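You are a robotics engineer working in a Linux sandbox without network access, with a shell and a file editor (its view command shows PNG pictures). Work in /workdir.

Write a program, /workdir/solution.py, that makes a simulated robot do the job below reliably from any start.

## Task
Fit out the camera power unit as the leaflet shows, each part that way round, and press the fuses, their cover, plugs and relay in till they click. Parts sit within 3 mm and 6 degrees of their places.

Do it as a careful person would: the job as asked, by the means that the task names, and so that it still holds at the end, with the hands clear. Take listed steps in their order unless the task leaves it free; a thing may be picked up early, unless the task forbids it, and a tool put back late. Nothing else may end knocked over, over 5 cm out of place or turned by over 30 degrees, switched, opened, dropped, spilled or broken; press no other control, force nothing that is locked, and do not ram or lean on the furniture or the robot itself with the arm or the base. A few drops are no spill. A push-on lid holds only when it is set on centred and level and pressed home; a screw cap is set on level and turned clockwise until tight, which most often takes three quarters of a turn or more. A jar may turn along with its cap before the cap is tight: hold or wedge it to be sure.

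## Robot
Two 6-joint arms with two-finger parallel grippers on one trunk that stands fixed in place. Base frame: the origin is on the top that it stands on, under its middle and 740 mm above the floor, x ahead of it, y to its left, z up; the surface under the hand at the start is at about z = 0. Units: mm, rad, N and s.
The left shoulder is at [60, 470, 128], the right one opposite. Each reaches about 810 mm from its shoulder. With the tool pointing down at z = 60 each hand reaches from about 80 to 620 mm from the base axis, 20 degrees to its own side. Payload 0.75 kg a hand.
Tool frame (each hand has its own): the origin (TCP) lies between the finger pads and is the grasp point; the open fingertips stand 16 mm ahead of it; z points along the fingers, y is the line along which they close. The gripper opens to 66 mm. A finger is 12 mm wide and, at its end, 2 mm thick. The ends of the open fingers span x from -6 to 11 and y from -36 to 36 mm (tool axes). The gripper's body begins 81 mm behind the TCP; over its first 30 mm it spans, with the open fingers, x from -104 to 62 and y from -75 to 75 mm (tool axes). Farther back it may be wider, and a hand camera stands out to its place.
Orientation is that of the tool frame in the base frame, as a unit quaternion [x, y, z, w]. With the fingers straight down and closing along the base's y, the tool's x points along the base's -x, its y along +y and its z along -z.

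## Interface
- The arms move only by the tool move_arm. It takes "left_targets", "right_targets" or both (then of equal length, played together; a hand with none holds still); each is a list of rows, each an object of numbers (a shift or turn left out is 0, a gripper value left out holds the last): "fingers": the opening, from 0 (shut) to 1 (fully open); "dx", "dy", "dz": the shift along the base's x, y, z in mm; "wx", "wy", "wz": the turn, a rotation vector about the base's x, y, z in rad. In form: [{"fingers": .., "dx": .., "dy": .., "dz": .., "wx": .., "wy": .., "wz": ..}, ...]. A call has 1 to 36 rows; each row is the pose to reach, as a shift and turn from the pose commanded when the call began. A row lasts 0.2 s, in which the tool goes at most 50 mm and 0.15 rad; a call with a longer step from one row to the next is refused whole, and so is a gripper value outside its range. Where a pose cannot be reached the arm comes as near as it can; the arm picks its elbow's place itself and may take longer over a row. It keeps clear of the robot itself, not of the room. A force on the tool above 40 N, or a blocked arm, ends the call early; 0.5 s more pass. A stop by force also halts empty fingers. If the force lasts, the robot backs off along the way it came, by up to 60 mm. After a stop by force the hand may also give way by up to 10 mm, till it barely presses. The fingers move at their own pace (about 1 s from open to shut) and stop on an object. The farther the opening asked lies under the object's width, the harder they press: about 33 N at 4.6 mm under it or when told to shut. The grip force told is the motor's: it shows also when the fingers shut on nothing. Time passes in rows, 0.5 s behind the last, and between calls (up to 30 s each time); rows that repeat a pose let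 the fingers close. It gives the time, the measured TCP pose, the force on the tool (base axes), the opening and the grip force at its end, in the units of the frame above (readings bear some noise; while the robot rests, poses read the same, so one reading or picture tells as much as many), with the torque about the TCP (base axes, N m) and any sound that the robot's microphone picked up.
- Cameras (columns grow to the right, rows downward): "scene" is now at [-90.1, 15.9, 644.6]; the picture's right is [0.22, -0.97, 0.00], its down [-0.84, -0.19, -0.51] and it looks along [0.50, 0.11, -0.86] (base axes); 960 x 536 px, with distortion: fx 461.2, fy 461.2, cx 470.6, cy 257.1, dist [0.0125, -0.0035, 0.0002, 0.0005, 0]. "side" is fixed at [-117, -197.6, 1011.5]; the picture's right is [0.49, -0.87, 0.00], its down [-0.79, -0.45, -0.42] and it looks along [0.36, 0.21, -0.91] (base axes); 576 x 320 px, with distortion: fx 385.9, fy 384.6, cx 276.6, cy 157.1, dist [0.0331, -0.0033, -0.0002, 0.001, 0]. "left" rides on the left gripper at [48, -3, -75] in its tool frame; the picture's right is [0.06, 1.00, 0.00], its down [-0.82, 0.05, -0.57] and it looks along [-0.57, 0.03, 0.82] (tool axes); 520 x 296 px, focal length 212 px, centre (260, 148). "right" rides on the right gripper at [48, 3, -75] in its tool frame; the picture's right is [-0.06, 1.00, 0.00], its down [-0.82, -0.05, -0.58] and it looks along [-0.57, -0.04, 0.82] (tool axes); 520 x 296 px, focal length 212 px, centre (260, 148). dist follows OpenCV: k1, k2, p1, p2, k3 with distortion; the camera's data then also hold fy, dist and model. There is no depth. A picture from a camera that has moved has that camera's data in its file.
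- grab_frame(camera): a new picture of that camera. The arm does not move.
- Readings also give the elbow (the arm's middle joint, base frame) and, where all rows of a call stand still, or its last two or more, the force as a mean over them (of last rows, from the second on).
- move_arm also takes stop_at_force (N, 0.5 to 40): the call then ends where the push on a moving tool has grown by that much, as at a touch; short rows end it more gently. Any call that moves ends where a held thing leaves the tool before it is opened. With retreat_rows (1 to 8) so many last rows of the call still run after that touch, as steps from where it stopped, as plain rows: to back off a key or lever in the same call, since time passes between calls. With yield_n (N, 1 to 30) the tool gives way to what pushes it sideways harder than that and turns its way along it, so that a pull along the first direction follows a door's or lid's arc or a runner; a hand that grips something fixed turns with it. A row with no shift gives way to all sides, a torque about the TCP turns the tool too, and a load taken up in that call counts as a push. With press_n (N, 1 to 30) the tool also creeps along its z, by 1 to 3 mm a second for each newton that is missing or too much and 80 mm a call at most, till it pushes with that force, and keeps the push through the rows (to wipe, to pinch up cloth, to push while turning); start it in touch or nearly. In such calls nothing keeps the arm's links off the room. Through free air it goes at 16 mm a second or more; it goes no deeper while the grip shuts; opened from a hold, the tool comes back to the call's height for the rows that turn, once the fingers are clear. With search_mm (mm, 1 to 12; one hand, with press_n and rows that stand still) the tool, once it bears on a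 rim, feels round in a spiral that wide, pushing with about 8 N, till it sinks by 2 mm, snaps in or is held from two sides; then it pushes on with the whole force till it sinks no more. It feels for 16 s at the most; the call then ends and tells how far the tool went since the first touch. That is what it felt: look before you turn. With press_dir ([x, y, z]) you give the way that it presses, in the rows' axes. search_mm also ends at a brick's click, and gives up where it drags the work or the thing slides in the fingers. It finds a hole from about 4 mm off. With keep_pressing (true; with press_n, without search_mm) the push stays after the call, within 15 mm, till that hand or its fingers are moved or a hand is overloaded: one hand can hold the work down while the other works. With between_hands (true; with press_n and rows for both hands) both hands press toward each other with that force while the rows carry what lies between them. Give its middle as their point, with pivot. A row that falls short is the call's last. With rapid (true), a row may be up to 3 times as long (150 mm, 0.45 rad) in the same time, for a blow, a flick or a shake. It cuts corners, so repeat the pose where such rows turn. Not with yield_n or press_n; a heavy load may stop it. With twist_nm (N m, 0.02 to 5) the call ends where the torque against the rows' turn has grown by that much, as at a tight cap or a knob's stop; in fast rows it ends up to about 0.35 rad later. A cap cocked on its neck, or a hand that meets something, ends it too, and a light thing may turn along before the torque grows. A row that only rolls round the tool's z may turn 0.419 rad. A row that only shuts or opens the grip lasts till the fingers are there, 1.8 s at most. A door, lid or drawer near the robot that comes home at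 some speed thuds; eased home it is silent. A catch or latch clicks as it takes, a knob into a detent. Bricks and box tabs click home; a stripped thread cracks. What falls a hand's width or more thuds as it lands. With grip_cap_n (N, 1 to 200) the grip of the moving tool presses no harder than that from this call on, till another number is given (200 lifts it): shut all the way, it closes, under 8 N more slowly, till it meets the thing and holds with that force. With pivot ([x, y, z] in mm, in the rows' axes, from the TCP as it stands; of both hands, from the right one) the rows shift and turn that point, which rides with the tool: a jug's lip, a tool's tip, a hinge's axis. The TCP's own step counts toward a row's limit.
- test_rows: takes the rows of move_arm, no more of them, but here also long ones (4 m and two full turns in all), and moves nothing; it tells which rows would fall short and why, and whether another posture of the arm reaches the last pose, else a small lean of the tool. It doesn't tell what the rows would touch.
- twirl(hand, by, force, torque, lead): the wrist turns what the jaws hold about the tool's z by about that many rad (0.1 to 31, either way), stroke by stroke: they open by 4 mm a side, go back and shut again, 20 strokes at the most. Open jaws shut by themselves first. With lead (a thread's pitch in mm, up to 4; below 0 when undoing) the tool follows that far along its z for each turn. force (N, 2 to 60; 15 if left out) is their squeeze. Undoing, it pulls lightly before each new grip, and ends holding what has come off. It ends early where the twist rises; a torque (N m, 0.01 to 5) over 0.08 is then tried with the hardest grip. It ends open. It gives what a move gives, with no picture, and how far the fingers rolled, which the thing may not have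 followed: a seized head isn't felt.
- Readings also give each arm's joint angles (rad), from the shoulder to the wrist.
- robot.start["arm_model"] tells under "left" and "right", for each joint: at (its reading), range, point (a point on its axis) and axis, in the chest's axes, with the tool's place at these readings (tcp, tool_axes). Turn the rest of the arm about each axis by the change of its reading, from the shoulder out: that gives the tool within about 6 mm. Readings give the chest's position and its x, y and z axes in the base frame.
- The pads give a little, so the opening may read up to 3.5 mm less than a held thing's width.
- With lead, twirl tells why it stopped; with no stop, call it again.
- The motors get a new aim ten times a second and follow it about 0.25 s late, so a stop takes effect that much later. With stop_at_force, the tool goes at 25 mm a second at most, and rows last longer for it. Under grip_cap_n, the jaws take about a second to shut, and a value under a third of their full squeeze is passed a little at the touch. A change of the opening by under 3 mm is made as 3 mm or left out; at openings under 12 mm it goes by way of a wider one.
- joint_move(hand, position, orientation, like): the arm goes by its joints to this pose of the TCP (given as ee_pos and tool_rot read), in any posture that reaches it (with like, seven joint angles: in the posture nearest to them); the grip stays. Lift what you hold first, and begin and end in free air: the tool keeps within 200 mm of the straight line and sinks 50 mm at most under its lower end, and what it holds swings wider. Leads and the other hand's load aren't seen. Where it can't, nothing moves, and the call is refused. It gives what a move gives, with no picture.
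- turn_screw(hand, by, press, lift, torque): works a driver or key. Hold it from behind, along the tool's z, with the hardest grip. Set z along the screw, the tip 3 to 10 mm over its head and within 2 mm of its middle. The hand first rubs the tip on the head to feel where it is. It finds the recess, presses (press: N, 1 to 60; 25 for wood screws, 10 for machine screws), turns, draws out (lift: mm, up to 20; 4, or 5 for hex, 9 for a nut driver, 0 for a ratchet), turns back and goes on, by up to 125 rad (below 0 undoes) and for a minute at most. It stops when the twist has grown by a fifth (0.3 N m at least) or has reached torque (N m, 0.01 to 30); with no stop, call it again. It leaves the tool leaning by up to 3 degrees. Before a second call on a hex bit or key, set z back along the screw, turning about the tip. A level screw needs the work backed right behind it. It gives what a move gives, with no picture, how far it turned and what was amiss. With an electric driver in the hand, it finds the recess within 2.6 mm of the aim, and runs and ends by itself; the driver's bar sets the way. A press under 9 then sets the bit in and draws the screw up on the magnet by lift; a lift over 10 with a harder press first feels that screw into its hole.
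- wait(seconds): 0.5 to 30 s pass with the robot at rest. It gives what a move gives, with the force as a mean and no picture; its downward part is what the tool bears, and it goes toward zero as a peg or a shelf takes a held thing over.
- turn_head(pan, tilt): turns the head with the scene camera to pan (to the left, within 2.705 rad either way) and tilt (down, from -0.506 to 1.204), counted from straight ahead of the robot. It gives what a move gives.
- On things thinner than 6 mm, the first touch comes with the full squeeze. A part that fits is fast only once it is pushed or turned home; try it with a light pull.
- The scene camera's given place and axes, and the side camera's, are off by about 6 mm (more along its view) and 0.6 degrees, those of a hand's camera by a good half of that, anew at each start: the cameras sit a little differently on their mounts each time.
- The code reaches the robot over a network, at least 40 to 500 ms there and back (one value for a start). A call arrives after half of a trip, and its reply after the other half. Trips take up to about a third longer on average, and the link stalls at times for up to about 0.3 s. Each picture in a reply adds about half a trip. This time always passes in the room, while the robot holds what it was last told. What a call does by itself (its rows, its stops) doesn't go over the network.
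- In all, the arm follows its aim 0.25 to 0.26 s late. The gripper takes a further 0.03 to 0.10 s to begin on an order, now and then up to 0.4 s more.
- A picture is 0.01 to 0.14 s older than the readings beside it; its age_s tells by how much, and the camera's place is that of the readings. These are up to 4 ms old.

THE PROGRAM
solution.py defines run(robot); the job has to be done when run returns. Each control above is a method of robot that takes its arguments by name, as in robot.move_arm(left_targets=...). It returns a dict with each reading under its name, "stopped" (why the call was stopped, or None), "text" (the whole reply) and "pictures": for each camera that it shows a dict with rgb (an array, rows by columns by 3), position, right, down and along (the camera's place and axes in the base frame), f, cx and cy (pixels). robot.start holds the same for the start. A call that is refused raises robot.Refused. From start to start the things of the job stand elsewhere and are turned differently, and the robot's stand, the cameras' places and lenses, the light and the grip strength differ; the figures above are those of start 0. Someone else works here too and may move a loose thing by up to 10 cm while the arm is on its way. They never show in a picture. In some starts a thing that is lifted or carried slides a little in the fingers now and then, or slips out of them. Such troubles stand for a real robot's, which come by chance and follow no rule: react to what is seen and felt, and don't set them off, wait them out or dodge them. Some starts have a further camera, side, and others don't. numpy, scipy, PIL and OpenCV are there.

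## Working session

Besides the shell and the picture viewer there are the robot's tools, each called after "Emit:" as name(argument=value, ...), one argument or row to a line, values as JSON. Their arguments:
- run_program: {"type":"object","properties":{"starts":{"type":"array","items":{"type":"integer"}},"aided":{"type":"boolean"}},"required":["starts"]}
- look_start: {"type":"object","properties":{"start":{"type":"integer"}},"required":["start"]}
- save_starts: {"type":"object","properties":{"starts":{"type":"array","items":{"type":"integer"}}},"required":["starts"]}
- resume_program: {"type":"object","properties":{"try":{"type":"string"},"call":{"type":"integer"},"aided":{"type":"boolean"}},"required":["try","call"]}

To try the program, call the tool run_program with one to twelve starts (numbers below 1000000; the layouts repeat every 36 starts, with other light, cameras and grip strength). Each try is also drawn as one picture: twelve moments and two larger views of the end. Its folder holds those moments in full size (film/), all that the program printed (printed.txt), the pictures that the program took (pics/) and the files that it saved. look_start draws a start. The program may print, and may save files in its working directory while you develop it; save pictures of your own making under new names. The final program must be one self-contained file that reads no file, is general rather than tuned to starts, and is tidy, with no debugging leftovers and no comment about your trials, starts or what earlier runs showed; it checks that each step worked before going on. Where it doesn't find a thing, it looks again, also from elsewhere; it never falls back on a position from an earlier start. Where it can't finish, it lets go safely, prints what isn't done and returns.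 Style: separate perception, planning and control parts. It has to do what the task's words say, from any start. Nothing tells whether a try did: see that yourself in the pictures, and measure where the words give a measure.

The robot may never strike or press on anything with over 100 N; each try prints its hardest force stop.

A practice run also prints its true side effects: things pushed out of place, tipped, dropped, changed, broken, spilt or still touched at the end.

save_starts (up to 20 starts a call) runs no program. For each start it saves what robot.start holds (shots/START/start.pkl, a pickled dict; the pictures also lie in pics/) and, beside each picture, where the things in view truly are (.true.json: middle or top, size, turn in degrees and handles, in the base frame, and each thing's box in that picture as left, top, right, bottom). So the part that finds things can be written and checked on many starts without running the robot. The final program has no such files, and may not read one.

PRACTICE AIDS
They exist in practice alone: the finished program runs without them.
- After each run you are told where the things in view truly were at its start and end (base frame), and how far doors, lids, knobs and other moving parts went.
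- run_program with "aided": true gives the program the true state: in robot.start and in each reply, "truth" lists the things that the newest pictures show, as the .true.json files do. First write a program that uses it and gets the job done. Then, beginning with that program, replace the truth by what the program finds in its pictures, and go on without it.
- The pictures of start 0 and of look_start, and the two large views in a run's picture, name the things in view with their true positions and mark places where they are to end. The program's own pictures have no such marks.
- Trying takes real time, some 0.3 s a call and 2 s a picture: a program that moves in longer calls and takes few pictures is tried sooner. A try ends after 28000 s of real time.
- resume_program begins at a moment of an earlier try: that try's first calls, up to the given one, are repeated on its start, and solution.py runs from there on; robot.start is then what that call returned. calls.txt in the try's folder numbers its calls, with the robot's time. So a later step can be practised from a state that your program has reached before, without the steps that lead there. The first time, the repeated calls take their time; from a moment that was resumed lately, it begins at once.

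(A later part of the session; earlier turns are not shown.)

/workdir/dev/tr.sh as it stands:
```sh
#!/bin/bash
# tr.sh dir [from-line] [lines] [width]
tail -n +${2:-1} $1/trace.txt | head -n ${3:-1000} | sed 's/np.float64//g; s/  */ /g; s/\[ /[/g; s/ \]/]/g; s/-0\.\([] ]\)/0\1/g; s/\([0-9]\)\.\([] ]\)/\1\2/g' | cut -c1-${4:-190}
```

Emit:
run_program(
  starts=[33,67,72,73,74,77,78,79,80,81,82,83],
  aided=true,
)

```text
start 33: the program ran to its end; ended at 1863 s after 846 calls; force stops 0; side effects: none; picture: runs/034_start33/film.png
truly, at the start (base frame, mm): supply module middle [292.0, 509.0, 17.0], turned 112.0 degrees; backup battery middle [225.0, 405.0, 26.0], turned 7.0 degrees; purple fuse middle [134.0, 352.0, 3.0], turned 106.0 degrees; pink fuse middle [131.0, -41.0, 3.0], turned -134.0 degrees; orange fuse middle [89.0, -66.0, 3.0], turned 31.0 degrees; red fuse middle [417.0, -68.0, 3.0], turned 29.0 degrees; output plug middle [404.0, 162.0, 6.0], turned -90.0 degrees; output plug middle [440.0, 74.0, 6.0], turned 22.0 degrees; output plug middle [352.0, -59.0, 6.0], turned 131.0 degrees; output plug middle [182.0, -210.0, 6.0], turned 167.0 degrees; blue relay middle [-16.0, -88.0, 14.0], turned -23.0 degrees; fuse cover middle [407.0, 449.0, 14.0], turned 91.0 degrees; diode ring middle [330.0, -364.0, 19.0], turned -90.0 degrees; leaflet middle [587.0, -520.0, 133.0], turned -90.0 degrees; power board middle [246.0, -364.0, 21.0], turned -90.0 degrees; tail cap middle [353.0, -655.0, 39.0], turned -78.0 degrees
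truly, at the end (base frame, mm): supply module middle [320.0, 259.0, 23.0], turned -90.0 degrees; backup battery middle [319.0, 141.0, 32.0], turned -90.0 degrees; purple fuse middle [247.0, 291.0, 22.0], turned -90.0 degrees; pink fuse middle [247.0, 257.0, 22.0], turned -91.0 degrees; orange fuse middle [247.0, 223.0, 22.0], turned -90.0 degrees; red fuse middle [247.0, 189.0, 22.0], turned -90.0 degrees; output plug middle [197.0, 189.0, 24.0], turned 90.0 degrees; output plug middle [197.0, 223.0, 24.0], turned -90.0 degrees; output plug middle [197.0, 291.0, 24.0], turned 88.0 degrees; output plug middle [197.0, 257.0, 24.0], turned 91.0 degrees; blue relay middle [233.0, 124.0, 31.0], turned 180.0 degrees; fuse cover middle [247.0, 240.0, 24.0], turned 90.0 degrees; power board middle [246.0, -364.0, 21.0], turned -90.0 degrees; diode ring middle [330.0, -364.0, 19.0], turned -90.0 degrees; ribbed parts board middle [288.0, -320.0, 8.0], turned -90.0 degrees; tail cap middle [353.0, -655.0, 39.0], turned -78.0 degrees
All parts are fitted.

start 67: the program ran to its end; ended at 1766 s after 814 calls; force stops 1, the hardest at 40 N; side effects: none; picture: runs/034_start67/film.png
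truly, at the start (base frame, mm): supply module middle [259.0, 509.0, 17.0], turned 13.0 degrees; backup battery middle [161.0, 353.0, 26.0], turned -136.0 degrees; purple fuse middle [109.0, 16.0, 3.0], turned -53.0 degrees; pink fuse middle [69.0, 76.0, 3.0], turned -11.0 degrees; orange fuse middle [232.0, -169.0, 9.0], turned -118.0 degrees; red fuse middle [332.0, -217.0, 3.0], turned 62.0 degrees; output plug middle [390.0, 312.0, 6.0], turned -46.0 degrees; output plug middle [408.0, 107.0, 6.0], turned 135.0 degrees; output plug middle [90.0, -218.0, 6.0], turned -15.0 degrees; output plug middle [421.0, -114.0, 6.0], turned 125.0 degrees; blue relay middle [331.0, -62.0, 14.0], turned -175.0 degrees; fuse cover middle [307.0, 382.0, 14.0], turned -107.0 degrees; diode ring middle [330.0, -414.0, 19.0], turned -90.0 degrees; leaflet middle [587.0, -570.0, 133.0], turned -90.0 degrees; sealing ring middle [330.0, -326.0, 18.0], turned -90.0 degrees; power board middle [246.0, -414.0, 21.0], turned -90.0 degrees
truly, at the end (base frame, mm): supply module middle [320.0, 210.0, 23.0], turned -90.0 degrees; backup battery middle [320.0, 91.0, 32.0], turned -90.0 degrees; purple fuse middle [247.0, 241.0, 22.0], turned -91.0 degrees; pink fuse middle [247.0, 207.0, 22.0], turned -91.0 degrees; orange fuse middle [247.0, 173.0, 22.0], turned -90.0 degrees; red fuse middle [247.0, 139.0, 22.0], turned -90.0 degrees; output plug middle [197.0, 139.0, 24.0], turned 90.0 degrees; output plug middle [197.0, 207.0, 24.0], turned 90.0 degrees; output plug middle [197.0, 173.0, 24.0], turned 90.0 degrees; output plug middle [197.0, 241.0, 24.0], turned 90.0 degrees; blue relay middle [233.0, 74.0, 31.0], turned -178.0 degrees; fuse cover middle [247.0, 190.0, 24.0],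 turned -90.0 degrees; diode ring middle [330.0, -414.0, 19.0], turned -90.0 degrees; power board middle [246.0, -414.0, 21.0], turned -90.0 degrees; ribbed parts board middle [288.0, -370.0, 8.0], turned -90.0 degrees; sensor board middle [246.0, -326.0, 23.0], turned -90.0 degrees
All parts are fitted.

start 72: the program ran to its end; ended at 1662 s after 793 calls; force stops 0; side effects: none; picture: runs/034_start72/film.png
truly, at the start (base frame, mm): supply module middle [58.0, 185.0, 17.0], turned -67.0 degrees; backup battery middle [424.0, 316.0, 26.0], turned 66.0 degrees; purple fuse middle [262.0, -302.0, 3.0], turned 141.0 degrees; pink fuse middle [158.0, -50.0, 3.0], turned -170.0 degrees; orange fuse middle [231.0, -49.0, 3.0], turned -62.0 degrees; red fuse middle [393.0, -111.0, 3.0], turned -25.0 degrees; output plug middle [449.0, 132.0, 6.0], turned 156.0 degrees; output plug middle [346.0, -159.0, 6.0], turned -103.0 degrees; output plug middle [451.0, 37.0, 6.0], turned -66.0 degrees; output plug middle [437.0, -193.0, 6.0], turned -71.0 degrees; blue relay middle [167.0, 27.0, 14.0], turned 30.0 degrees; fuse cover middle [215.0, 313.0, 14.0], turned -138.0 degrees; fuse stand middle [278.0, -145.0, 8.0], turned -90.0 degrees; power unit chassis middle [313.0, 100.0, 11.0], turned -90.0 degrees; leaflet middle [594.0, 185.0, 133.0], turned -85.0 degrees; sealing ring middle [380.0, -376.0, 18.0], turned -90.0 degrees
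truly, at the end (base frame, mm): supply module middle [369.0, 160.0, 23.0], turned -90.0 degrees; backup battery middle [369.0, 41.0, 32.0], turned -89.0 degrees; purple fuse middle [297.0, 191.0, 22.0], turned -90.0 degrees; pink fuse middle [297.0, 157.0, 22.0], turned -90.0 degrees; orange fuse middle [297.0, 123.0, 22.0], turned -91.0 degrees; red fuse middle [297.0, 89.0, 22.0], turned 90.0 degrees; output plug middle [247.0, 157.0, 24.0], turned 90.0 degrees; output plug middle [247.0, 89.0, 24.0], turned 90.0 degrees; output plug middle [247.0, 123.0, 24.0], turned 90.0 degrees; output plug middle [247.0, 191.0, 24.0], turned 90.0 degrees; blue relay middle [283.0, 24.0, 31.0], turned 179.0 degrees; fuse cover middle [297.0, 140.0, 24.0], turned 90.0 degrees; power board middle [296.0, -464.0, 21.0], turned -90.0 degrees; diode ring middle [380.0, -464.0, 19.0], turned -90.0 degrees; sensor board middle [296.0, -376.0, 23.0], turned -90.0 degrees; ribbed parts board middle [338.0, -420.0, 8.0], turned -90.0 degrees
All parts are fitted.

start 73: the program ran to its end; ended at 1664 s after 770 calls; force stops 0; side effects: none; picture: runs/034_start73/film.png
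truly, at the start (base frame, mm): supply module middle [250.0, 389.0, 17.0], turned 155.0 degrees; backup battery middle [125.0, 2.0, 26.0], turned 4.0 degrees; purple fuse middle [481.0, -242.0, 3.0], turned 131.0 degrees; pink fuse middle [249.0, -210.0, 6.0], turned -84.0 degrees; orange fuse middle [361.0, -206.0, 6.0], turned 1.0 degrees; red fuse middle [424.0, -159.0, 3.0], turned -32.0 degrees; output plug middle [182.0, -187.0, 6.0], turned -123.0 degrees; output plug middle [99.0, -121.0, 6.0], turned -77.0 degrees; output plug middle [163.0, -130.0, 6.0], turned -87.0 degrees; output plug middle [524.0, -204.0, 6.0], turned 21.0 degrees; blue relay middle [503.0, 165.0, 14.0], turned 145.0 degrees; fuse cover middle [419.0, 331.0, 14.0], turned -70.0 degrees; fuse stand middle [302.0, -126.0, 8.0], turned -91.0 degrees; power unit chassis middle [313.0, 100.0, 11.0], turned -90.0 degrees; leaflet middle [637.0, 100.0, 133.0], turned -90.0 degrees; sensor board middle [296.0, -376.0, 23.0], turned -90.0 degrees
truly, at the end (base frame, mm): supply module middle [369.0, 160.0, 23.0], turned -90.0 degrees; backup battery middle [370.0, 41.0, 32.0], turned -90.0 degrees; purple fuse middle [297.0, 191.0, 22.0], turned -90.0 degrees; pink fuse middle [297.0, 157.0, 22.0], turned -91.0 degrees; orange fuse middle [297.0, 123.0, 22.0], turned -90.0 degrees; red fuse middle [297.0, 89.0, 22.0], turned -90.0 degrees; output plug middle [247.0, 123.0, 24.0], turned 90.0 degrees; output plug middle [247.0, 89.0, 24.0], turned 89.0 degrees; output plug middle [247.0, 157.0, 24.0], turned 89.0 degrees; output plug middle [247.0, 191.0, 24.0], turned 90.0 degrees; blue relay middle [283.0, 24.0, 31.0], turned 180.0 degrees; fuse cover middle [297.0, 140.0, 24.0],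 turned -90.0 degrees; power board middle [296.0, -464.0, 21.0], turned -90.0 degrees; sensor board middle [296.0, -376.0, 23.0], turned -90.0 degrees; diode ring middle [380.0, -464.0, 19.0], turned -90.0 degrees; ribbed parts board middle [338.0, -420.0, 8.0], turned -90.0 degrees
All parts are fitted.

start 74: the program ran to its end; ended at 1564 s after 768 calls; force stops 0; side effects: none; picture: runs/034_start74/film.png
truly, at the start (base frame, mm): supply module middle [238.0, 414.0, 17.0], turned 153.0 degrees; backup battery middle [360.0, 402.0, 26.0], turned -67.0 degrees; purple fuse middle [340.0, -56.0, 6.0], turned 20.0 degrees; pink fuse middle [316.0, -184.0, 3.0], turned 64.0 degrees; orange fuse middle [374.0, 32.0, 3.0], turned -1.0 degrees; red fuse middle [139.0, 158.0, 3.0], turned 98.0 degrees; output plug middle [83.0, -70.0, 6.0], turned 88.0 degrees; output plug middle [70.0, 78.0, 6.0], turned 108.0 degrees; output plug middle [116.0, 258.0, 6.0], turned 17.0 degrees; output plug middle [75.0, 143.0, 6.0], turned -1.0 degrees; blue relay middle [378.0, -122.0, 14.0], turned 174.0 degrees; fuse cover middle [515.0, 535.0, 14.0], turned 142.0 degrees; diode ring middle [380.0, -364.0, 19.0], turned -90.0 degrees; power board middle [296.0, -364.0, 21.0], turned -90.0 degrees; ribbed parts board middle [338.0, -320.0, 8.0], turned -90.0 degrees; tail cap middle [403.0, -655.0, 39.0], turned -78.0 degrees
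truly, at the end (base frame, mm): supply module middle [369.0, 260.0, 23.0], turned -90.0 degrees; backup battery middle [369.0, 141.0, 32.0], turned -90.0 degrees; purple fuse middle [297.0, 291.0, 22.0], turned -90.0 degrees; pink fuse middle [297.0, 257.0, 22.0], turned -90.0 degrees; orange fuse middle [297.0, 223.0, 22.0], turned -90.0 degrees; red fuse middle [297.0, 189.0, 22.0], turned -90.0 degrees; output plug middle [247.0, 257.0, 24.0], turned 90.0 degrees; output plug middle [247.0, 189.0, 24.0], turned 89.0 degrees; output plug middle [247.0, 291.0, 24.0], turned 90.0 degrees; output plug middle [247.0, 223.0, 24.0], turned 90.0 degrees; blue relay middle [283.0, 124.0, 31.0], turned 180.0 degrees; fuse cover middle [297.0, 240.0, 24.0], turned -90.0 degrees; power board middle [296.0, -364.0, 21.0], turned -90.0 degrees; diode ring middle [380.0, -364.0, 19.0], turned -90.0 degrees; ribbed parts board middle [338.0, -320.0, 8.0], turned -90.0 degrees; sensor board middle [296.0, -276.0, 23.0], turned -90.0 degrees
All parts are fitted.

start 77: the program ran to its end; ended at 1708 s after 790 calls; force stops 0; side effects: none; picture: runs/034_start77/film.png
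truly, at the start (base frame, mm): supply module middle [69.0, 294.0, 17.0], turned 138.0 degrees; backup battery middle [303.0, 410.0, 26.0], turned -122.0 degrees; purple fuse middle [298.0, 21.0, 9.0], turned -48.0 degrees; pink fuse middle [286.0, -111.0, 9.0], turned -175.0 degrees; orange fuse middle [101.0, 15.0, 3.0], turned 167.0 degrees; red fuse middle [450.0, -33.0, 3.0], turned -8.0 degrees; output plug middle [453.0, 380.0, 6.0], turned 34.0 degrees; output plug middle [159.0, 253.0, 6.0], turned 24.0 degrees; output plug middle [60.0, -78.0, 6.0], turned 65.0 degrees; output plug middle [425.0, 10.0, 6.0], turned 171.0 degrees; blue relay middle [470.0, 87.0, 14.0], turned 113.0 degrees; fuse cover middle [386.0, 535.0, 14.0], turned -89.0 degrees; diode ring middle [380.0, -364.0, 19.0], turned -90.0 degrees; power board middle [296.0, -364.0, 21.0], turned -90.0 degrees; ribbed parts board middle [338.0, -320.0, 8.0], turned -90.0 degrees; tail cap middle [403.0, -655.0, 39.0], turned -78.0 degrees
truly, at the end (base frame, mm): supply module middle [370.0, 259.0, 23.0], turned -90.0 degrees; backup battery middle [369.0, 140.0, 32.0], turned -90.0 degrees; purple fuse middle [297.0, 291.0, 22.0], turned -90.0 degrees; pink fuse middle [297.0, 257.0, 22.0], turned -90.0 degrees; orange fuse middle [297.0, 223.0, 22.0], turned -90.0 degrees; red fuse middle [297.0, 189.0, 22.0], turned -90.0 degrees; output plug middle [247.0, 291.0, 24.0], turned 90.0 degrees; output plug middle [247.0, 257.0, 24.0], turned 90.0 degrees; output plug middle [247.0, 189.0, 24.0], turned 90.0 degrees; output plug middle [247.0, 223.0, 24.0], turned 91.0 degrees; blue relay middle [283.0, 124.0, 31.0], turned 180.0 degrees; fuse cover middle [297.0, 240.0, 24.0], turned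 -90.0 degrees; power board middle [296.0, -364.0, 21.0], turned -90.0 degrees; diode ring middle [380.0, -364.0, 19.0], turned -90.0 degrees; ribbed parts board middle [338.0, -320.0, 8.0], turned -90.0 degrees; sensor board middle [296.0, -276.0, 23.0], turned -90.0 degrees
All parts are fitted.

start 78: the program ran to its end; ended at 1892 s after 793 calls; force stops 0; side effects: none; picture: runs/034_start78/film.png
truly, at the start (base frame, mm): supply module middle [250.0, 323.0, 17.0], turned -51.0 degrees; backup battery middle [351.0, 295.0, 26.0], turned -85.0 degrees; purple fuse middle [82.0, -142.0, 3.0], turned -5.0 degrees; pink fuse middle [448.0, -43.0, 3.0], turned 28.0 degrees; orange fuse middle [463.0, -155.0, 3.0], turned 14.0 degrees; red fuse middle [413.0, -152.0, 3.0], turned 40.0 degrees; output plug middle [474.0, 49.0, 6.0], turned -15.0 degrees; output plug middle [371.0, -111.0, 6.0], turned 44.0 degrees; output plug middle [92.0, -246.0, 6.0], turned -101.0 degrees; output plug middle [174.0, -246.0, 6.0], turned 36.0 degrees; blue relay middle [100.0, 43.0, 14.0], turned 130.0 degrees; fuse cover middle [433.0, 457.0, 14.0], turned 14.0 degrees; fuse stand middle [278.0, -145.0, 8.0], turned -90.0 degrees; power unit chassis middle [313.0, 100.0, 11.0], turned -90.0 degrees; sensor board middle [296.0, -376.0, 23.0], turned -90.0 degrees; sealing ring middle [380.0, -376.0, 18.0], turned -90.0 degrees
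truly, at the end (base frame, mm): supply module middle [369.0, 161.0, 23.0], turned -90.0 degrees; backup battery middle [369.0, 41.0, 32.0], turned -90.0 degrees; purple fuse middle [297.0, 191.0, 22.0], turned -91.0 degrees; pink fuse middle [297.0, 157.0, 22.0], turned 90.0 degrees; orange fuse middle [297.0, 123.0, 22.0], turned 90.0 degrees; red fuse middle [297.0, 89.0, 22.0], turned -90.0 degrees; output plug middle [247.0, 191.0, 24.0], turned 90.0 degrees; output plug middle [247.0, 157.0, 24.0], turned 90.0 degrees; output plug middle [247.0, 89.0, 24.0], turned 89.0 degrees; output plug middle [247.0, 123.0, 24.0], turned 89.0 degrees; blue relay middle [283.0, 24.0, 31.0], turned 179.0 degrees; fuse cover middle [297.0, 140.0, 24.0], turned -90.0 degrees; power board middle [296.0, -464.0, 21.0], turned -90.0 degrees; diode ring middle [380.0, -464.0, 19.0], turned -90.0 degrees; sensor board middle [296.0, -376.0, 23.0], turned -90.0 degrees; ribbed parts board middle [338.0, -420.0, 8.0], turned -90.0 degrees
All parts are fitted.

start 79: the program crashed; ended at 1591 s after 679 calls; force stops 0; side effects: none; picture: runs/034_start79/film.png
truly, at the start (base frame, mm): supply module middle [120.0, 273.0, 17.0], turned -107.0 degrees; backup battery middle [418.0, 314.0, 26.0], turned 23.0 degrees; purple fuse middle [318.0, -47.0, 3.0], turned -178.0 degrees; pink fuse middle [367.0, -101.0, 3.0], turned 95.0 degrees; orange fuse middle [191.0, -191.0, 3.0], turned 163.0 degrees; red fuse middle [192.0, -317.0, 3.0], turned -138.0 degrees; output plug middle [419.0, -73.0, 6.0], turned 25.0 degrees; output plug middle [371.0, -62.0, 6.0], turned -26.0 degrees; output plug middle [127.0, -70.0, 6.0], turned 47.0 degrees; output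 plug middle [265.0, -96.0, 12.0], turned 70.0 degrees; blue relay middle [132.0, -234.0, 14.0], turned -174.0 degrees; fuse cover middle [311.0, 426.0, 14.0], turned -41.0 degrees; fuse stand middle [258.0, -150.0, 8.0], turned -88.0 degrees; power unit chassis middle [313.0, 100.0, 11.0], turned -90.0 degrees; leaflet middle [637.0, 100.0, 133.0], turned -90.0 degrees; sensor board middle [296.0, -376.0, 23.0], turned -90.0 degrees
truly, at the end (base frame, mm): supply module middle [369.0, 161.0, 23.0], turned -90.0 degrees; backup battery middle [369.0, 40.0, 32.0], turned -90.0 degrees; purple fuse middle [297.0, 191.0, 22.0], turned -90.0 degrees; pink fuse middle [297.0, 157.0, 22.0], turned 90.0 degrees; orange fuse middle [297.0, 123.0, 22.0], turned 90.0 degrees; red fuse middle [297.0, 89.0, 22.0], turned -90.0 degrees; output plug middle [247.0, 191.0, 24.0], turned 89.0 degrees; output plug middle [247.0, 157.0, 24.0], turned 89.0 degrees; output plug middle [247.0, 123.0, 24.0], turned 89.0 degrees; output plug middle [265.0, -96.0, 12.0], turned 70.0 degrees; blue relay middle [132.0, -234.0, 14.0], turned -174.0 degrees; fuse cover middle [297.0, 140.0, 24.0], turned 90.0 degrees; power board middle [296.0, -464.0, 21.0], turned -90.0 degrees; diode ring middle [380.0, -464.0, 19.0], turned -90.0 degrees; sensor board middle [296.0, -376.0, 23.0], turned -90.0 degrees; ribbed parts board middle [338.0, -420.0, 8.0], turned -90.0 degrees
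Not done: plug, plug, relay
Traceback (most recent call last):
  File "solution.py", line 2600, in run
    job.run()
    ~~~~~~~^^
  File "solution.py", line 2184, in run
    if not all(part.done or self.attempt(self.fit, part) for part in parts):
           ~~~^^^^^^^^^^^^^^^^^^^^^^^^^^^^^^^^^^^^^^^^^^^^^^^^^^^^^^^^^^^^^
  File "solution.py", line 2184, in <genexpr>
    if not all(part.done or self.attempt(self.fit, part) for part in parts):
                            ~~~~~~~~~~~~^^^^^^^^^^^^^^^^
  File "solution.py", line 2199, in attempt
    step(*arguments)
    ~~~~^^^^^^^^^^^^
  File "solution.py", line 2253, in fit
    self.secure(part)
    ~~~~~~~~~~~^^^^^^
  File "solution.py", line 2550, in secure
    low, tilt = off is not None and off[2] < 2.8, 0.0 if clicked else np.linalg.norm(off[3:5])
                                                                                     ~~~^^^^^
TypeError: 'NoneType' object is not subscriptable

start 80: the program ran to its end; ended at 1863 s after 813 calls; force stops 0; side effects: none; picture: runs/034_start80/film.png
truly, at the start (base frame, mm): supply module middle [174.0, 308.0, 17.0], turned 161.0 degrees; backup battery middle [255.0, 426.0, 26.0], turned -123.0 degrees; purple fuse middle [138.0, -20.0, 3.0], turned 97.0 degrees; pink fuse middle [305.0, -276.0, 3.0], turned -3.0 degrees; orange fuse middle [375.0, -215.0, 3.0], turned -73.0 degrees; red fuse middle [175.0, 37.0, 3.0], turned 43.0 degrees; output plug middle [188.0, -217.0, 6.0], turned -170.0 degrees; output plug middle [447.0, -66.0, 6.0], turned 94.0 degrees; output plug middle [455.0, -122.0, 6.0], turned -26.0 degrees; output plug middle [495.0, 87.0, 6.0], turned 19.0 degrees; blue relay middle [371.0, -296.0, 14.0], turned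 68.0 degrees; fuse cover middle [478.0, 259.0, 14.0], turned 99.0 degrees; power unit chassis middle [313.0, 100.0, 11.0], turned -90.0 degrees; fuse stand middle [278.0, -145.0, 8.0], turned -90.0 degrees; sensor board middle [296.0, -376.0, 23.0], turned -90.0 degrees; sealing ring middle [380.0, -376.0, 18.0], turned -90.0 degrees
truly, at the end (base frame, mm): supply module middle [370.0, 159.0, 23.0], turned -90.0 degrees; backup battery middle [369.0, 40.0, 32.0], turned -90.0 degrees; purple fuse middle [297.0, 191.0, 22.0], turned -90.0 degrees; pink fuse middle [297.0, 157.0, 22.0], turned 91.0 degrees; orange fuse middle [297.0, 123.0, 22.0], turned -91.0 degrees; red fuse middle [297.0, 89.0, 22.0], turned 90.0 degrees; output plug middle [247.0, 123.0, 24.0], turned 90.0 degrees; output plug middle [247.0, 157.0, 24.0], turned 89.0 degrees; output plug middle [247.0, 191.0, 24.0], turned 89.0 degrees; output plug middle [247.0, 89.0, 24.0], turned 90.0 degrees; blue relay middle [283.0, 24.0, 31.0], turned 180.0 degrees; fuse cover middle [297.0, 140.0, 24.0], turned 90.0 degrees; power board middle [296.0, -464.0, 21.0], turned -90.0 degrees; diode ring middle [380.0, -464.0, 19.0], turned -90.0 degrees; sensor board middle [296.0, -376.0, 23.0], turned -90.0 degrees; ribbed parts board middle [338.0, -420.0, 8.0], turned -90.0 degrees
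All parts are fitted.

start 81: the program ran to its end; ended at 1582 s after 755 calls; force stops 0; side effects: none; picture: runs/034_start81/film.png
truly, at the start (base frame, mm): supply module middle [132.0, 272.0, 17.0], turned -74.0 degrees; backup battery middle [378.0, 333.0, 26.0], turned -180.0 degrees; purple fuse middle [373.0, -152.0, 3.0], turned -23.0 degrees; pink fuse middle [156.0, -173.0, 3.0], turned -95.0 degrees; orange fuse middle [490.0, -10.0, 3.0], turned 116.0 degrees; red fuse middle [135.0, -241.0, 3.0], turned 64.0 degrees; output plug middle [100.0, -82.0, 6.0], turned 68.0 degrees; output plug middle [116.0, -168.0, 6.0], turned 129.0 degrees; output plug middle [418.0, -96.0, 6.0], turned 22.0 degrees; output plug middle [370.0, -64.0, 6.0], turned 119.0 degrees; blue relay middle [340.0, -300.0, 14.0], turned 82.0 degrees; fuse cover middle [474.0, 144.0, 14.0], turned 71.0 degrees; power unit chassis middle [313.0, 100.0, 11.0], turned -90.0 degrees; fuse stand middle [278.0, -145.0, 8.0], turned -90.0 degrees; sensor board middle [296.0, -376.0, 23.0], turned -90.0 degrees; leaflet middle [631.0, 93.0, 133.0], turned -89.0 degrees
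truly, at the end (base frame, mm): supply module middle [370.0, 159.0, 23.0], turned -90.0 degrees; backup battery middle [370.0, 39.0, 32.0], turned -90.0 degrees; purple fuse middle [297.0, 191.0, 22.0], turned -90.0 degrees; pink fuse middle [297.0, 157.0, 22.0], turned -91.0 degrees; orange fuse middle [297.0, 123.0, 22.0], turned -90.0 degrees; red fuse middle [297.0, 89.0, 22.0], turned 90.0 degrees; output plug middle [247.0, 89.0, 24.0], turned 89.0 degrees; output plug middle [247.0, 191.0, 24.0], turned 90.0 degrees; output plug middle [247.0, 157.0, 24.0], turned 90.0 degrees; output plug middle [247.0, 123.0, 24.0], turned 89.0 degrees; blue relay middle [283.0, 24.0, 31.0], turned 179.0 degrees; fuse cover middle [297.0, 140.0, 24.0], turned 90.0 degrees; power board middle [296.0, -464.0, 21.0], turned -90.0 degrees; diode ring middle [380.0, -464.0, 19.0], turned -90.0 degrees; sensor board middle [296.0, -376.0, 23.0], turned -90.0 degrees; ribbed parts board middle [338.0, -420.0, 8.0], turned -90.0 degrees
All parts are fitted.

start 82: the program ran to its end; ended at 1739 s after 805 calls; force stops 0; side effects: none; picture: runs/034_start82/film.png
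truly, at the start (base frame, mm): supply module middle [451.0, 348.0, 17.0], turned -28.0 degrees; backup battery middle [310.0, 335.0, 26.0], turned 116.0 degrees; purple fuse middle [382.0, -112.0, 3.0], turned 133.0 degrees; pink fuse middle [172.0, 77.0, 3.0], turned -143.0 degrees; orange fuse middle [500.0, 70.0, 3.0], turned 73.0 degrees; red fuse middle [95.0, -127.0, 3.0], turned 5.0 degrees; output plug middle [392.0, -65.0, 6.0], turned -136.0 degrees; output plug middle [109.0, 75.0, 6.0], turned 72.0 degrees; output plug middle [363.0, -238.0, 6.0], turned -9.0 degrees; output plug middle [83.0, -25.0, 6.0], turned 89.0 degrees; blue relay middle [477.0, 17.0, 14.0], turned 135.0 degrees; fuse cover middle [480.0, 197.0, 14.0], turned -104.0 degrees; fuse stand middle [278.0, -145.0, 8.0], turned -90.0 degrees; power unit chassis middle [313.0, 100.0, 11.0], turned -90.0 degrees; leaflet middle [637.0, 100.0, 133.0], turned -90.0 degrees; sealing ring middle [380.0, -376.0, 18.0], turned -90.0 degrees
truly, at the end (base frame, mm): supply module middle [370.0, 161.0, 23.0], turned -90.0 degrees; backup battery middle [369.0, 41.0, 32.0], turned -90.0 degrees; purple fuse middle [297.0, 191.0, 22.0], turned -89.0 degrees; pink fuse middle [297.0, 157.0, 22.0], turned 90.0 degrees; orange fuse middle [297.0, 123.0, 22.0], turned 91.0 degrees; red fuse middle [297.0, 89.0, 22.0], turned -90.0 degrees; output plug middle [247.0, 123.0, 24.0], turned 90.0 degrees; output plug middle [247.0, 157.0, 24.0], turned 90.0 degrees; output plug middle [247.0, 191.0, 24.0], turned 91.0 degrees; output plug middle [247.0, 89.0, 24.0], turned 89.0 degrees; blue relay middle [283.0, 24.0, 31.0], turned 180.0 degrees; fuse cover middle [297.0, 140.0, 24.0], turned 90.0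 degrees; power board middle [296.0, -464.0, 21.0], turned -90.0 degrees; diode ring middle [380.0, -464.0, 19.0], turned -90.0 degrees; sensor board middle [296.0, -376.0, 23.0], turned -90.0 degrees; ribbed parts board middle [338.0, -420.0, 8.0], turned -90.0 degrees
All parts are fitted.

start 83: the program ran to its end; ended at 1076 s after 394 calls; force stops 1, the hardest at 45 N; side effects: none; picture: runs/034_start83/film.png
truly, at the start (base frame, mm): supply module middle [232.0, 350.0, 17.0], turned -120.0 degrees; backup battery middle [134.0, 157.0, 26.0], turned -129.0 degrees; purple fuse middle [87.0, 21.0, 3.0], turned 41.0 degrees; pink fuse middle [472.0, -4.0, 3.0], turned 114.0 degrees; orange fuse middle [277.0, -186.0, 9.0], turned -155.0 degrees; red fuse middle [400.0, -217.0, 3.0], turned -33.0 degrees; output plug middle [168.0, 7.0, 6.0], turned -111.0 degrees; output plug middle [74.0, -129.0, 6.0], turned 19.0 degrees; output plug middle [175.0, -96.0, 6.0], turned -123.0 degrees; output plug middle [444.0, -59.0, 6.0], turned 20.0 degrees; blue relay middle [278.0, -282.0, 14.0], turned -146.0 degrees; fuse cover middle [539.0, 360.0, 14.0], turned 163.0 degrees; fuse stand middle [278.0, -145.0, 8.0], turned -90.0 degrees; power unit chassis middle [313.0, 100.0, 11.0], turned -90.0 degrees; leaflet middle [613.0, 93.0, 133.0], turned -92.0 degrees; sealing ring middle [380.0, -376.0, 18.0], turned -90.0 degrees
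truly, at the end (base frame, mm): supply module middle [370.0, 159.0, 23.0], turned -90.0 degrees; backup battery middle [369.0, 40.0, 32.0], turned -90.0 degrees; purple fuse middle [297.0, 191.0, 22.0], turned -90.0 degrees; pink fuse middle [274.0, 145.0, 12.0], turned 156.0 degrees; orange fuse middle [277.0, -186.0, 9.0], turned -155.0 degrees; red fuse middle [400.0, -217.0, 3.0], turned -33.0 degrees; output plug middle [168.0, 7.0, 6.0], turned -111.0 degrees; output plug middle [74.0, -129.0, 6.0], turned 19.0 degrees; output plug middle [175.0, -96.0, 6.0], turned -123.0 degrees; output plug middle [444.0, -59.0, 6.0], turned 20.0 degrees; blue relay middle [278.0, -282.0, 14.0], turned -146.0 degrees; fuse cover middle [539.0, 360.0, 14.0], turned 163.0 degrees; power board middle [296.0, -464.0, 21.0], turned -90.0 degrees; diode ring middle [380.0, -464.0, 19.0], turned -90.0 degrees; sensor board middle [296.0, -376.0, 23.0], turned -90.0 degrees; ribbed parts board middle [338.0, -420.0, 8.0], turned -90.0 degrees
Not done: pink fuse, orange fuse, red fuse, fuse cover, plug, plug, plug, plug, relay
```

```bash
cd /workdir; for s in 33 67 72 73 74 77 78 79 80 81 82 83; do echo == $s; dev/tr.sh runs/034_start$s 1 4000 140 | grep 'TROUBLE\|DROP\|FAILED\|SLID\|LOOSE\|VERDICT\|stopped in\| lost\|fallen\|arrivals\|shove' | grep -v 'it sank and\|since the first touch' | head -70; done
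```

```text
== 33
 939 621 143 TROUBLE it is not in its seat
 946 625 144 arrivals [220.8 223.2 17.5] last seen [199.4 222.7 33.5]
 949 627 145 arrivals [220.9 223 17.5] last seen [199.4 222.7 33.5]
 964 633 145 fallen plug score 0.6 tint 0.76 [218.2 222.7 20.9] [0 0 -1] was [220.9 223 17.5]
1004 656 151 fallen plug score 1.6 tint 0.92 [119.7 99.6 6.5] [-1 0 0] was [120 100 6]
1280 846 199 VERDICT GOOD
== 67
 193 63 13 shove battery left [-38.5 -37.8 0] cost 3.7 [-0.4 -0.4 -0.8]
 200 66 13 shoved [0, 0, (28.8627400089741)] [1.4 0.4 0.7 0.1 -0.1 0.3] [2 1.6 8.2]
 201 67 13 shoved [0, 0, 2] [1 -0.3 0.6 0.1 -0.1 0.1] [2.8 2.2 7.1]
 201 68 13 shoved [0 0 0] [0.6 0.2 -0.6 0 -0.1 -0.2] [2.8 -0.4 7.1]
 202 69 13 shoved [-7.7 -7.6 0] [0.8 1 -0.3 0.2 -0.4 0.1] [12.9 4.9 -3.6]
 203 70 13 shoved [-15.4 -15.1 0] [1.6 1.8 -0.5 0.2 -0.4 0.1] [14 4.2 -3.4]
 204 71 13 shoved [-23.1 -22.7 0] [1.8 1 -0.3 0.2 -0.4 0.1] [14.1 1.7 -3.1]
 205 72 13 shoved [-30.8 -30.3 0] [1.3 0.6 0.2 0.2 -0.5 0.1] [12.8 2.6 -3.5]
 206 73 13 shoved [-38.5 -37.8 0] [1.4 0.7 0.1 0.3 -0.6 0.1] [13.4 2.1 -2.9]
 699 432 94 held 33.1 SLID [0.1 -0.3 4.9 -0.2 -0.6 -0.4] ev 0.56
1156 749 168 held 26.9 SLID [0 0 6 0.1 -2.4 0] ev 0.67
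1258 814 186 VERDICT GOOD
== 72
 132 40 6 TEXT stopped in row 6 (left hand): the held thing left the tool
 132 40 6 TROUBLE the arm was stopped on its way
 133 42 6 lost [65.4 176.8 56.6] False
 155 48 7 arrivals last seen [65.4 176.8 56.6]
 186 50 8 arrivals last seen [65.4 176.8 56.6]
 214 57 8 fallen supply score 0.78 tint 0.82 [57.5 185.6 17.7] [0 0 1] was [58.8 186.6 16.8]
1208 793 181 VERDICT GOOD
== 73
1127 770 177 VERDICT GOOD
== 74
 670 451 103 held 14.4 LOOSE [-1.3 -0.1 -0.9 0.1 -0.7 0.1] ev 0.24
 670 451 104 TROUBLE it has moved in the fingers
 678 456 104 held 14.4 LOOSE [-0.2 0 0.6 0 -0.7 0] ev 0.64
 693 464 106 arrivals [138.4 98.4 6.9] last seen [140 100 6]
 698 466 107 arrivals [138.4 98.2 6.9] last seen [140 100 6]
 718 472 107 fallen plug score 1.48 tint 0.96 [138.8 97.8 6.6] [1 0 0] was [138.4 98.2 6.9]
1094 768 178 VERDICT GOOD
== 77
 292 165 38 TROUBLE it did not sit right
 365 209 42 fallen pink fuse score 0.97 tint 0.45 [290.4 -108.8 9.5] [1 0 0] was [296.1 -116.5 2.5]
 400 232 48 fallen pink fuse score 1.44 tint 0.81 [140.7 121.6 3] [1 0 0] was [140 120 2.6]
1164 790 186 VERDICT GOOD
== 78
1202 725 164 TROUBLE the arm has no free way
1292 793 183 VERDICT GOOD
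== 79
 280 138 25 held 18.1 SLID [2.7 -0.5 2.8 0.2 1 -0.9] ev 0.48
 286 141 26 held 18.1 LOOSE [0.4 -0.1 -0.1 0.2 0 -0.6] ev 0.48
1043 679 149 VERDICT BAD 2: plug [0 34 0] y-1 t0; relay [-151 -258 -17] y6 t90
== 80
 365 201 40 TEXT stopped in row 30 (right hand): the held thing left the tool
 365 201 40 TROUBLE the arm was stopped on its way
 366 203 40 lost [250.5 -137.4 35.9] False
 378 209 41 arrivals [283.9 -153.8 12] last seen [250.5 -137.4 35.9]
 385 211 42 arrivals [283.9 -153.8 12] last seen [250.5 -137.4 35.9]
 405 218 42 fallen pink fuse score 0.74 tint 0.55 [285.1 -156 8.7] [1 0.1 0] was [283.9 -153.8 12]
 999 640 144 held 14.5 LOOSE [-0.5 0 -0.2 0.1 -0.1 0] ev 0.25
1006 643 145 held 14.5 LOOSE [0.1 0 0.2 0 0 -0.1] ev 0.35
1006 643 146 TROUBLE it has moved in the fingers
1015 648 146 held 14.5 LOOSE [-0.3 0.1 0.4 0 -3.5 -0.2] ev 0.48
1025 656 148 arrivals [119.8 59.9 6.9] last seen [120 60 6]
1028 658 149 arrivals [119.8 59.9 6.9] last seen [120 60 6]
1044 665 149 fallen plug score 1.46 tint 0.97 [120.2 60.7 6] [-1 0 0] was [119.8 59.9 6.9]
1251 813 184 VERDICT GOOD
== 81
1114 755 174 VERDICT GOOD
== 82
 291 145 27 fallen purple fuse score -0.03 tint 0.34 [166 8.3 14] [0.1 0.9 -0.3] was [160 0 2.6]
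 291 145 30 TROUBLE it is not where it seemed to be
1202 805 187 VERDICT GOOD
== 83
 346 193 44 TEXT stopped in row 32 (left hand): the held thing left the tool
 346 193 44 TROUBLE the arm was stopped on its way
 347 195 44 lost [270.9 131.1 55.7] False
 357 201 45 arrivals [271.2 162.7 16.7] [270.9 131.1 13.2] last seen [270.9 131.1 55.7]
 363 203 46 arrivals [271.2 162.5 16.7] [270.9 131.1 13.2] last seen [270.9 131.1 55.7]
 380 209 46 fallen pink fuse score 0.7 tint 0.85 [271.8 161.4 12.4] [-1 0 0] was [271.2 162.5 16.7]
 395 217 50 TROUBLE the fingers do not get down beside it
 405 222 51 arrivals [271.4 162.8 16.4] [271.8 161.4 12.9] last seen [271.8 161.4 12.4]
 411 224 52 arrivals [271.4 162.8 16.4] [271.8 161.4 12.9] last seen [271.8 161.4 12.4]
 436 231 52 fallen pink fuse score 0.5 tint 0.82 [271.6 161.3 12.5] [1 0 0] was [271.4 162.8 16.4]
 448 238 56 TROUBLE the fingers do not get down beside it
 456 244 57 arrivals [271.3 162.6 16.4] [271.6 161.3 13] last seen [271.6 161.3 12.5]
 462 246 58 arrivals [271.3 162.6 16.4] [271.6 161.3 13] last seen [271.6 161.3 12.5]
 479 253 58 fallen pink fuse score 0.59 tint 0.71 [271.8 161.3 12.4] [1 0 0] was [271.3 162.6 16.4]
 483 253 61 shove pink fuse left [-1.7 -18.9 0] cost 10.23 [0 0 -1]
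 487 255 61 shoved [0, 0, (5.854241996923237)] [-0.8 -0.6 0.1 -0.1 -0.1 -0.2] [2.3 -1.4 7.4]
 488 256 61 shoved [0, 0, 2] [-0.5 0 -0.1 0.2 0.1 0] [1.6 -2.6 6]
 488 257 61 shoved [0 0 0] [-0.3 0 0.3 0.2 0.1 0] [1.5 -1.8 6.2]
 489 258 61 shoved [-0.9 -9.5 0] [-0.9 -0.4 -1 0.1 0 0] [-7 12.3 -0.4]
 490 259 61 shoved [-1.7 -18.9 0] [-1.4 -0.6 -1.1 0.1 -0.1 0] [-7.2 12.4 -0.1]
 505 267 61 fallen pink fuse score 0.84 tint 0.84 [273.6 148.6 12.5] [-1 0 0] was [270.4 145.7 12.4]
 521 275 65 TROUBLE the fingers do not get down beside it
 535 281 66 arrivals [272.6 148.4 16.3] [273.6 148.6 12.9] last seen [273.6 148.6 12.5]
 540 283 67 arrivals [271.8 148.2 16.3] [273.6 148.6 12.9] last seen [273.6 148.6 12.5]
 557 290 67 fallen pink fuse score 0.68 tint 0.84 [273.3 148.8 12.7] [1 0 0] was [271.8 148.2 16.3]
 570 297 71 TROUBLE the fingers do not get down beside it
 580 302 72 arrivals [272.5 148.3 16.6] [273.3 148.8 13.2] last seen [273.3 148.8 12.7]
 585 304 73 arrivals [272.4 148.3 16.6] [273.3 148.8 13.2] last seen [273.3 148.8 12.7]
 602 311 73 fallen pink fuse score 0.59 tint 0.65 [273.5 149 12.4] [-1 0 0] was [272.4 148.3 16.6]
 606 311 76 shove pink fuse left [3.1 18.7 0] cost 11.67 [0.1 0.6 -0.8]
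 613 313 76 shoved [0, 0, (2.516381229532186)] [-0.5 -0.5 1.5 -0.2 0.1 0.2] [1.6 -2.6 5.4]
 614 314 76 shoved [0, 0, 2] [-0.6 -0.1 -0.3 0 0.3 0] [-0.5 -1.3 5.4]
 615 315 76 shoved [0 0 0] [-0.5 0.5 -0.7 -0.2 0.1 0] [2.1 -5.4 4.5]
 615 316 76 shoved [1.5 9.4 0] [0.1 0.3 -2.6 0.4 0 0] [6.9 -21 -4.5]
 616 317 76 shoved [3.1 18.7 0] [-0.4 0.2 -2.9 0.3 0 0.2] [7.9 -19.4 -5.7]
 631 325 76 fallen pink fuse score 0.64 tint 0.72 [273 156.8 12.5] [-1 0 0] was [275.9 163.9 12.4]
 649 334 80 TROUBLE the fingers do not get down beside it
 660 339 81 arrivals [271.5 158 16.4] [273 156.8 13] last seen [273 156.8 12.5]
 667 341 82 arrivals [271.5 158 16.4] [273 156.8 13] last seen [273 156.8 12.5]
 688 348 82 fallen pink fuse score 0.55 tint 0.94 [272.9 157 12.9] [1 0 0] was [271.5 158 16.4]
 696 353 86 TEXT stopped in row 4 (left hand): the force on the tool passed its limit at 45 N (the readings are from after the stop)
 696 353 86 TROUBLE the hand met something on its way down
 704 358 87 arrivals [271.4 158.5 16.7] [272.9 157 13.2] last seen [272.9 157 12.9]
 709 360 88 arrivals [271.4 157.9 16.7] [272.9 157 13.2] last seen [272.9 157 12.9]
 727 366 88 fallen pink fuse score 0.45 tint 0.88 [272.7 156.9 12.6] [1 0 0] was [271.4 157.9 16.7]
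 730 366 91 shove pink fuse left [-1.6 -18.9 0] cost 10.27 [0 0 -1]
 734 368 91 shoved [0, 0, (6.157188005611923)] [0.2 -0.5 0.4 0.1 0 -0.1] [0.4 -1.8 6.3]
 735 369 91 shoved [0, 0, 2] [0.2 0.1 -0.8 0.2 0.1 0.2] [0.2 -0.9 6]
 735 370 91 shoved [0 0 0] [0.1 0.4 0.1 0.1 0 -0.3] [2.8 -5.1 1.7]
 736 371 91 shoved [-0.8 -9.5 0] [-0.1 1.1 0.6 0.1 -0.1 -0.3] [-8.3 12.7 -0.4]
 737 372 91 shoved [-1.6 -18.9 0] [0.5 0.8 0.7 0.2 0.1 -0.3] [-8.1 12.4 0.9]
 753 380 91 fallen pink fuse score 0.78 tint 0.82 [274.1 145.4 12.3] [-1 0 0] was [271.5 142.9 12.6]
 768 388 95 TROUBLE the fingers do not get down beside it
 775 394 95 VERDICT BAD 9: pink fuse [-23 -12 -10] y66 t90; orange fuse [-20 -309 -13] y-65 t90; red fuse [103 -306 -19] y57 t90
```

```bash
cd /workdir; dev/tr.sh runs/034_start79 1 4000 170 | tail -32
```

```text
 993 634 144 chassis 0.83 116 [-0.1 0.2 -0.5 0.1 0.3 0]
 993 634 144 off seat [1.4 -1.2 19.9 0.2 0 -0.2] [-0.6 -3.1 5.9] TRUE [1 -1 19.9] y90 t1
 995 636 144 held 14.4 [-1.2 0.3 -0.6 0 -1 -0.2] ev 0.41
 995 636 145 chassis 0.82 110 [0 -0.1 0.2 0 0 0]
 995 636 145 off seat [-1.1 0 13.5 -0.1 0.6 -0.1] [0.6 -4.3 6.3] TRUE [0 0 12.9] y90 t1
 996 637 145 lined up 3 [-0.4 0.3 10 -0.1 -0.1 0.2]
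 999 639 145 lowered 3.0 [-0.3 0.3 7.2 -0.1 -0.6 -0.1] [-7.6 -2.6 15.4]
1006 640 145 TEXT the left tool went since the first touch: [-0.6, -0.2, -5.8] | stopped in row 2 (left hand): it sank and bears again, or is held from two sides
1006 640 145 felt in [235 122.8 40.4] [0.6 1.3 -0.6]
1006 641 145 settled [235.1 122.8 40.5] [0.4 -6.1 -2.8]
1008 642 145 push 6 [-0.7 -0.2 0.9 -0.3 -0.4 -0.8] [0 5.6 9.1] [0 0]
1009 643 145 push 11 [-0.8 -0.2 0.8 -0.1 -0.4 -0.9] [0.2 5.8 12.3] [0.4 0.1]
1010 644 145 push 16 [-0.8 -0.2 0.7 -0.1 -0.2 -0.9] [-1.5 4.3 19.1] [0.8 0.2]
1011 645 145 held 14.4 [-0.8 0.2 -0.5 0.1 -1.5 0] ev 0.62
1011 645 146 chassis 0.83 117 [-0.3 0.3 -0.9 -0.2 0.6 -0.1]
1011 645 146 off seat [-0.1 -0.1 0.5 0.4 -0.2 -1] [-1.5 4.3 19.1] TRUE [0 0 -0.1] y89 t1
1016 650 146 chassis 0.85 141 [0.5 -0.6 1 0 -0.8 0]
1016 650 146 inspect plug [-0.8 -0.1 2 0.1 0.6 -0.6] ev [44 42 41 40] TRUE [0 0 -0.1] y89 t0
1020 656 147 push 6 [-0.6 0.9 -0.1 0.1 0.2 -0.1] [1.9 -3.3 12.7] [0 0]
1021 657 147 push 11 [-0.6 0.9 -0.2 0 0.1 -0.1] [2.8 -5.6 22.1] [0.3 -0.5]
1022 658 147 push 16 [-0.6 0.9 -0.2 0 0.1 -0.1] [0.1 -2 24.3] [0.6 -0.9]
1023 659 147 push 21 [-0.6 0.9 -0.3 0 0.1 -0.1] [0.2 -0.4 29.6] [0.8 -1.4]
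1024 660 147 push 26 [-0.7 1 -0.2 0.1 0 -0.1] [-3.9 6.1 28.8] [1.1 -1.8]
1027 663 147 chassis 0.86 147 [0 0.1 0 0 0 0]
1027 663 147 inspect plug [-1 0.1 0.9 0.1 1.2 -0.1] ev [61 43 41 37] TRUE [0 0 -0.1] y89 t0
1031 669 148 push 6 [0.3 0.3 -0.1 0 0 0] [3.4 -5.9 10.6] [0 0]
1032 670 148 push 11 [0.3 0.3 -0.2 0 0 0] [2.6 -5 17.9] [-0.2 -0.2]
1033 671 148 push 16 [0.3 0.3 -0.3 0 -0.1 0] [2.6 -4.8 24.1] [-0.3 -0.3]
1034 672 148 push 21 [0.3 0.4 -0.3 -0.1 -0.2 0] [8.1 -13.2 32.3] [-0.5 -0.5]
1037 675 148 chassis 0.87 149 [0 -0.1 0.1 0 0 0]
1037 675 148 inspect plug [-0.2 0 3.8 0.2 -0.2 0.2] ev [41 40 38 37] TRUE [0 0 -0.1] y89 t0
1043 679 149 VERDICT BAD 2: plug [0 34 0] y-1 t0; relay [-151 -258 -17] y6 t90
```

```bash
cd /workdir; dev/tr.sh runs/034_start83 1 4000 170 | awk '($2>=209 && $2<=240) || ($2>=348 && $2<=354)' | grep -v spotted; python3 dev/kv.py runs/034_start83 90 5 1 above_pink; sed -n 85,135p src/30_shapes.py
```

```text
 380 209 46 fallen pink fuse score 0.7 tint 0.85 [271.8 161.4 12.4] [-1 0 0] was [271.2 162.5 16.7]
 380 209 49 neighbour 0.88 681 [0.1 -0.1 -0.4 0 0 0]
 380 209 49 pick pink fuse left cost 7.45 gap 24.0 depth 4.7 width 19.0 [0.3 -0.7 -0.6] 
 389 212 49 above 0.84 [-0.5 -0.3 0 -0.1 -0.3 -0.2] ev 0.59
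 395 217 50 down -2.0 [1.8 -2.3 6.8 -1.4 -0.5 0.1] [-7.7 3.3 23.2]
 395 217 50 TROUBLE the fingers do not get down beside it
 403 222 51 chassis from the head 0.93 230 [0.2 0.2 0 0 0 0.1]
 405 222 51 arrivals [271.4 162.8 16.4] [271.8 161.4 12.9] last seen [271.8 161.4 12.4]
 405 222 51 CHECKPOINT 222 fit pink fuse
 408 224 52 chassis from the head 0.93 230 [0 0 0 0 0 0]
 411 224 52 arrivals [271.4 162.8 16.4] [271.8 161.4 12.9] last seen [271.8 161.4 12.4]
 436 231 52 fallen pink fuse score 0.5 tint 0.82 [271.6 161.3 12.5] [1 0 0] was [271.4 162.8 16.4]
 437 231 55 neighbour 0.86 674 [-0.2 -0.3 0.2 -0.1 -0.1 -0.1]
 438 231 55 pick pink fuse left cost 8.9 gap 24.0 depth 4.7 width 19.0 [0.1 -0.2 -1] staged
 443 233 55 above 0.96 [0 0 -0.2 0 0.2 0.2] ev 0.59
 448 238 56 down -2.0 [-0.5 -3 8.4 -1.3 -0.7 0] [-12.8 13.3 32.3]
 448 238 56 TROUBLE the fingers do not get down beside it
 688 348 82 fallen pink fuse score 0.55 tint 0.94 [272.9 157 12.9] [1 0 0] was [271.5 158 16.4]
 689 348 85 neighbour 0.92 701 [-0.1 0 0 0.1 0.1 0]
 690 348 85 pick pink fuse left cost 7.76 gap 27.0 depth 4.7 width 19.0 [0 0 -1] staged
 693 350 85 above 0.91 [-0.2 0.1 -0.4 0.4 0.4 0.3] ev 0.65
 696 353 86 TEXT stopped in row 4 (left hand): the force on the tool passed its limit at 45 N (the readings are from after the stop)
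 696 353 86 TROUBLE the hand met something on its way down
def pocket(x, y, size_x, size_y, wall, bottom, floor, top, colour):
    boxes = box(x, y, size_x, size_y, bottom, floor, np.multiply(colour, 0.85))
    for side in (-0.5, 0.5):
        boxes += box(x + side * (size_x + wall), y, wall, size_y + 2 * wall, bottom, top, colour)
        boxes += box(x, y + side * (size_y + wall), size_x, wall, bottom, top, colour)
    return boxes


CHANNELS = (91.0, 57.0, 23.0, -11.0)


def chassis_shape():
    board = 10.5
    boxes = pocket(0, 0, 194, 244, 3, 0, 5.6, 18, (222, 220, 210)) + box(-41, 0, 97.6, 229.6, 9, board, BOARD_GREEN)
    boxes += pocket(56.1, 60, 52.7, 99.6, 4.1, 5, 6.3, 16, BLACK) + pocket(56.1, -60, 43.6, 97.4, 4.1, 5, 6.3, 16, BLACK)
    boxes += pocket(-30, -76, 28.7, 28.7, 3.5, board, 13.0, 22.4, BLACK)
    boxes += box(-28, 40, 3, 126, board, 22.6, BLACK) + box(-4, 40, 3, 126, board, 22.6, BLACK)
    boxes += box(-16, 40, 21, 124, board, 12.6, (35, 35, 35))
    ends = [103.0] + [y + side for y in CHANNELS for side in (3.1, -3.1)] + [-23.0]
    for left, right in zip(ends[::2], ends[1::2]):
        boxes += box(-16, (left + right) / 2, 21, left - right, board, 22.6, BLACK)
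    for y, colour in zip(CHANNELS, FUSE_COLOURS.values()):
        boxes += box(-42, y, 12.9, 22.9, board, board + 0.1, colour)
        boxes += pocket(-66, y, 9.8, 15.1, 2.6, board, 12.6, 20.6, (95, 195, 105))
    return Shape(boxes, 3.6)


def stand_shape():
    boxes = box(0, 0, 110, 160, 0, 6, WOOD)
    return Shape(boxes + box(-32, 0, 28, 151, 6, 15, GREY) + box(32, 0, 18, 151, 6, 12.8, GREY))


def fuse_shape(colour):
    boxes = box(0, 0, 5, 19, 6.5, 19, colour) + box(0, 0, 5.1, 3.4, 11.9, 17.5, np.add(colour, WHITE) / 2)
    for side in (-1, 1):
        boxes += box(0, 4.6 * side, 0.8, 5, 0, 6.5, STEEL) + box(0, 7.1 * side, 1.8, 2.3, 19, 19.1, STEEL)
    return Shape(boxes, 2.0)


def plug_shape():
    boxes = box(0, 0, 12, 15.5, 8.3, 22.2, GREEN) + box(0, 0, 9, 13.7, 0, 8.3, GREEN)
    for y in (-3.9, 3.9):
        boxes += box(0, y, 4.6, 5, 22.2, 22.3, (30, 30, 30))
        boxes += box(-4, y, 2.5, 4.6, 22.2, 23, ORANGE) + box(4, y, 2.5, 4.6, 22.2, 23, ORANGE)
    return Shape(boxes, 2.0)


def relay_shape():
    boxes = box(0, 0, 28, 28, 0, 36, BLUE) + box(0, 0, 28.1, 28.1, 12.3, 13.1, (15, 20, 40))
    return Shape(boxes + box(0, 0, 12.6, 12.6, 36, 36.1, WHITE), 2.5)
```

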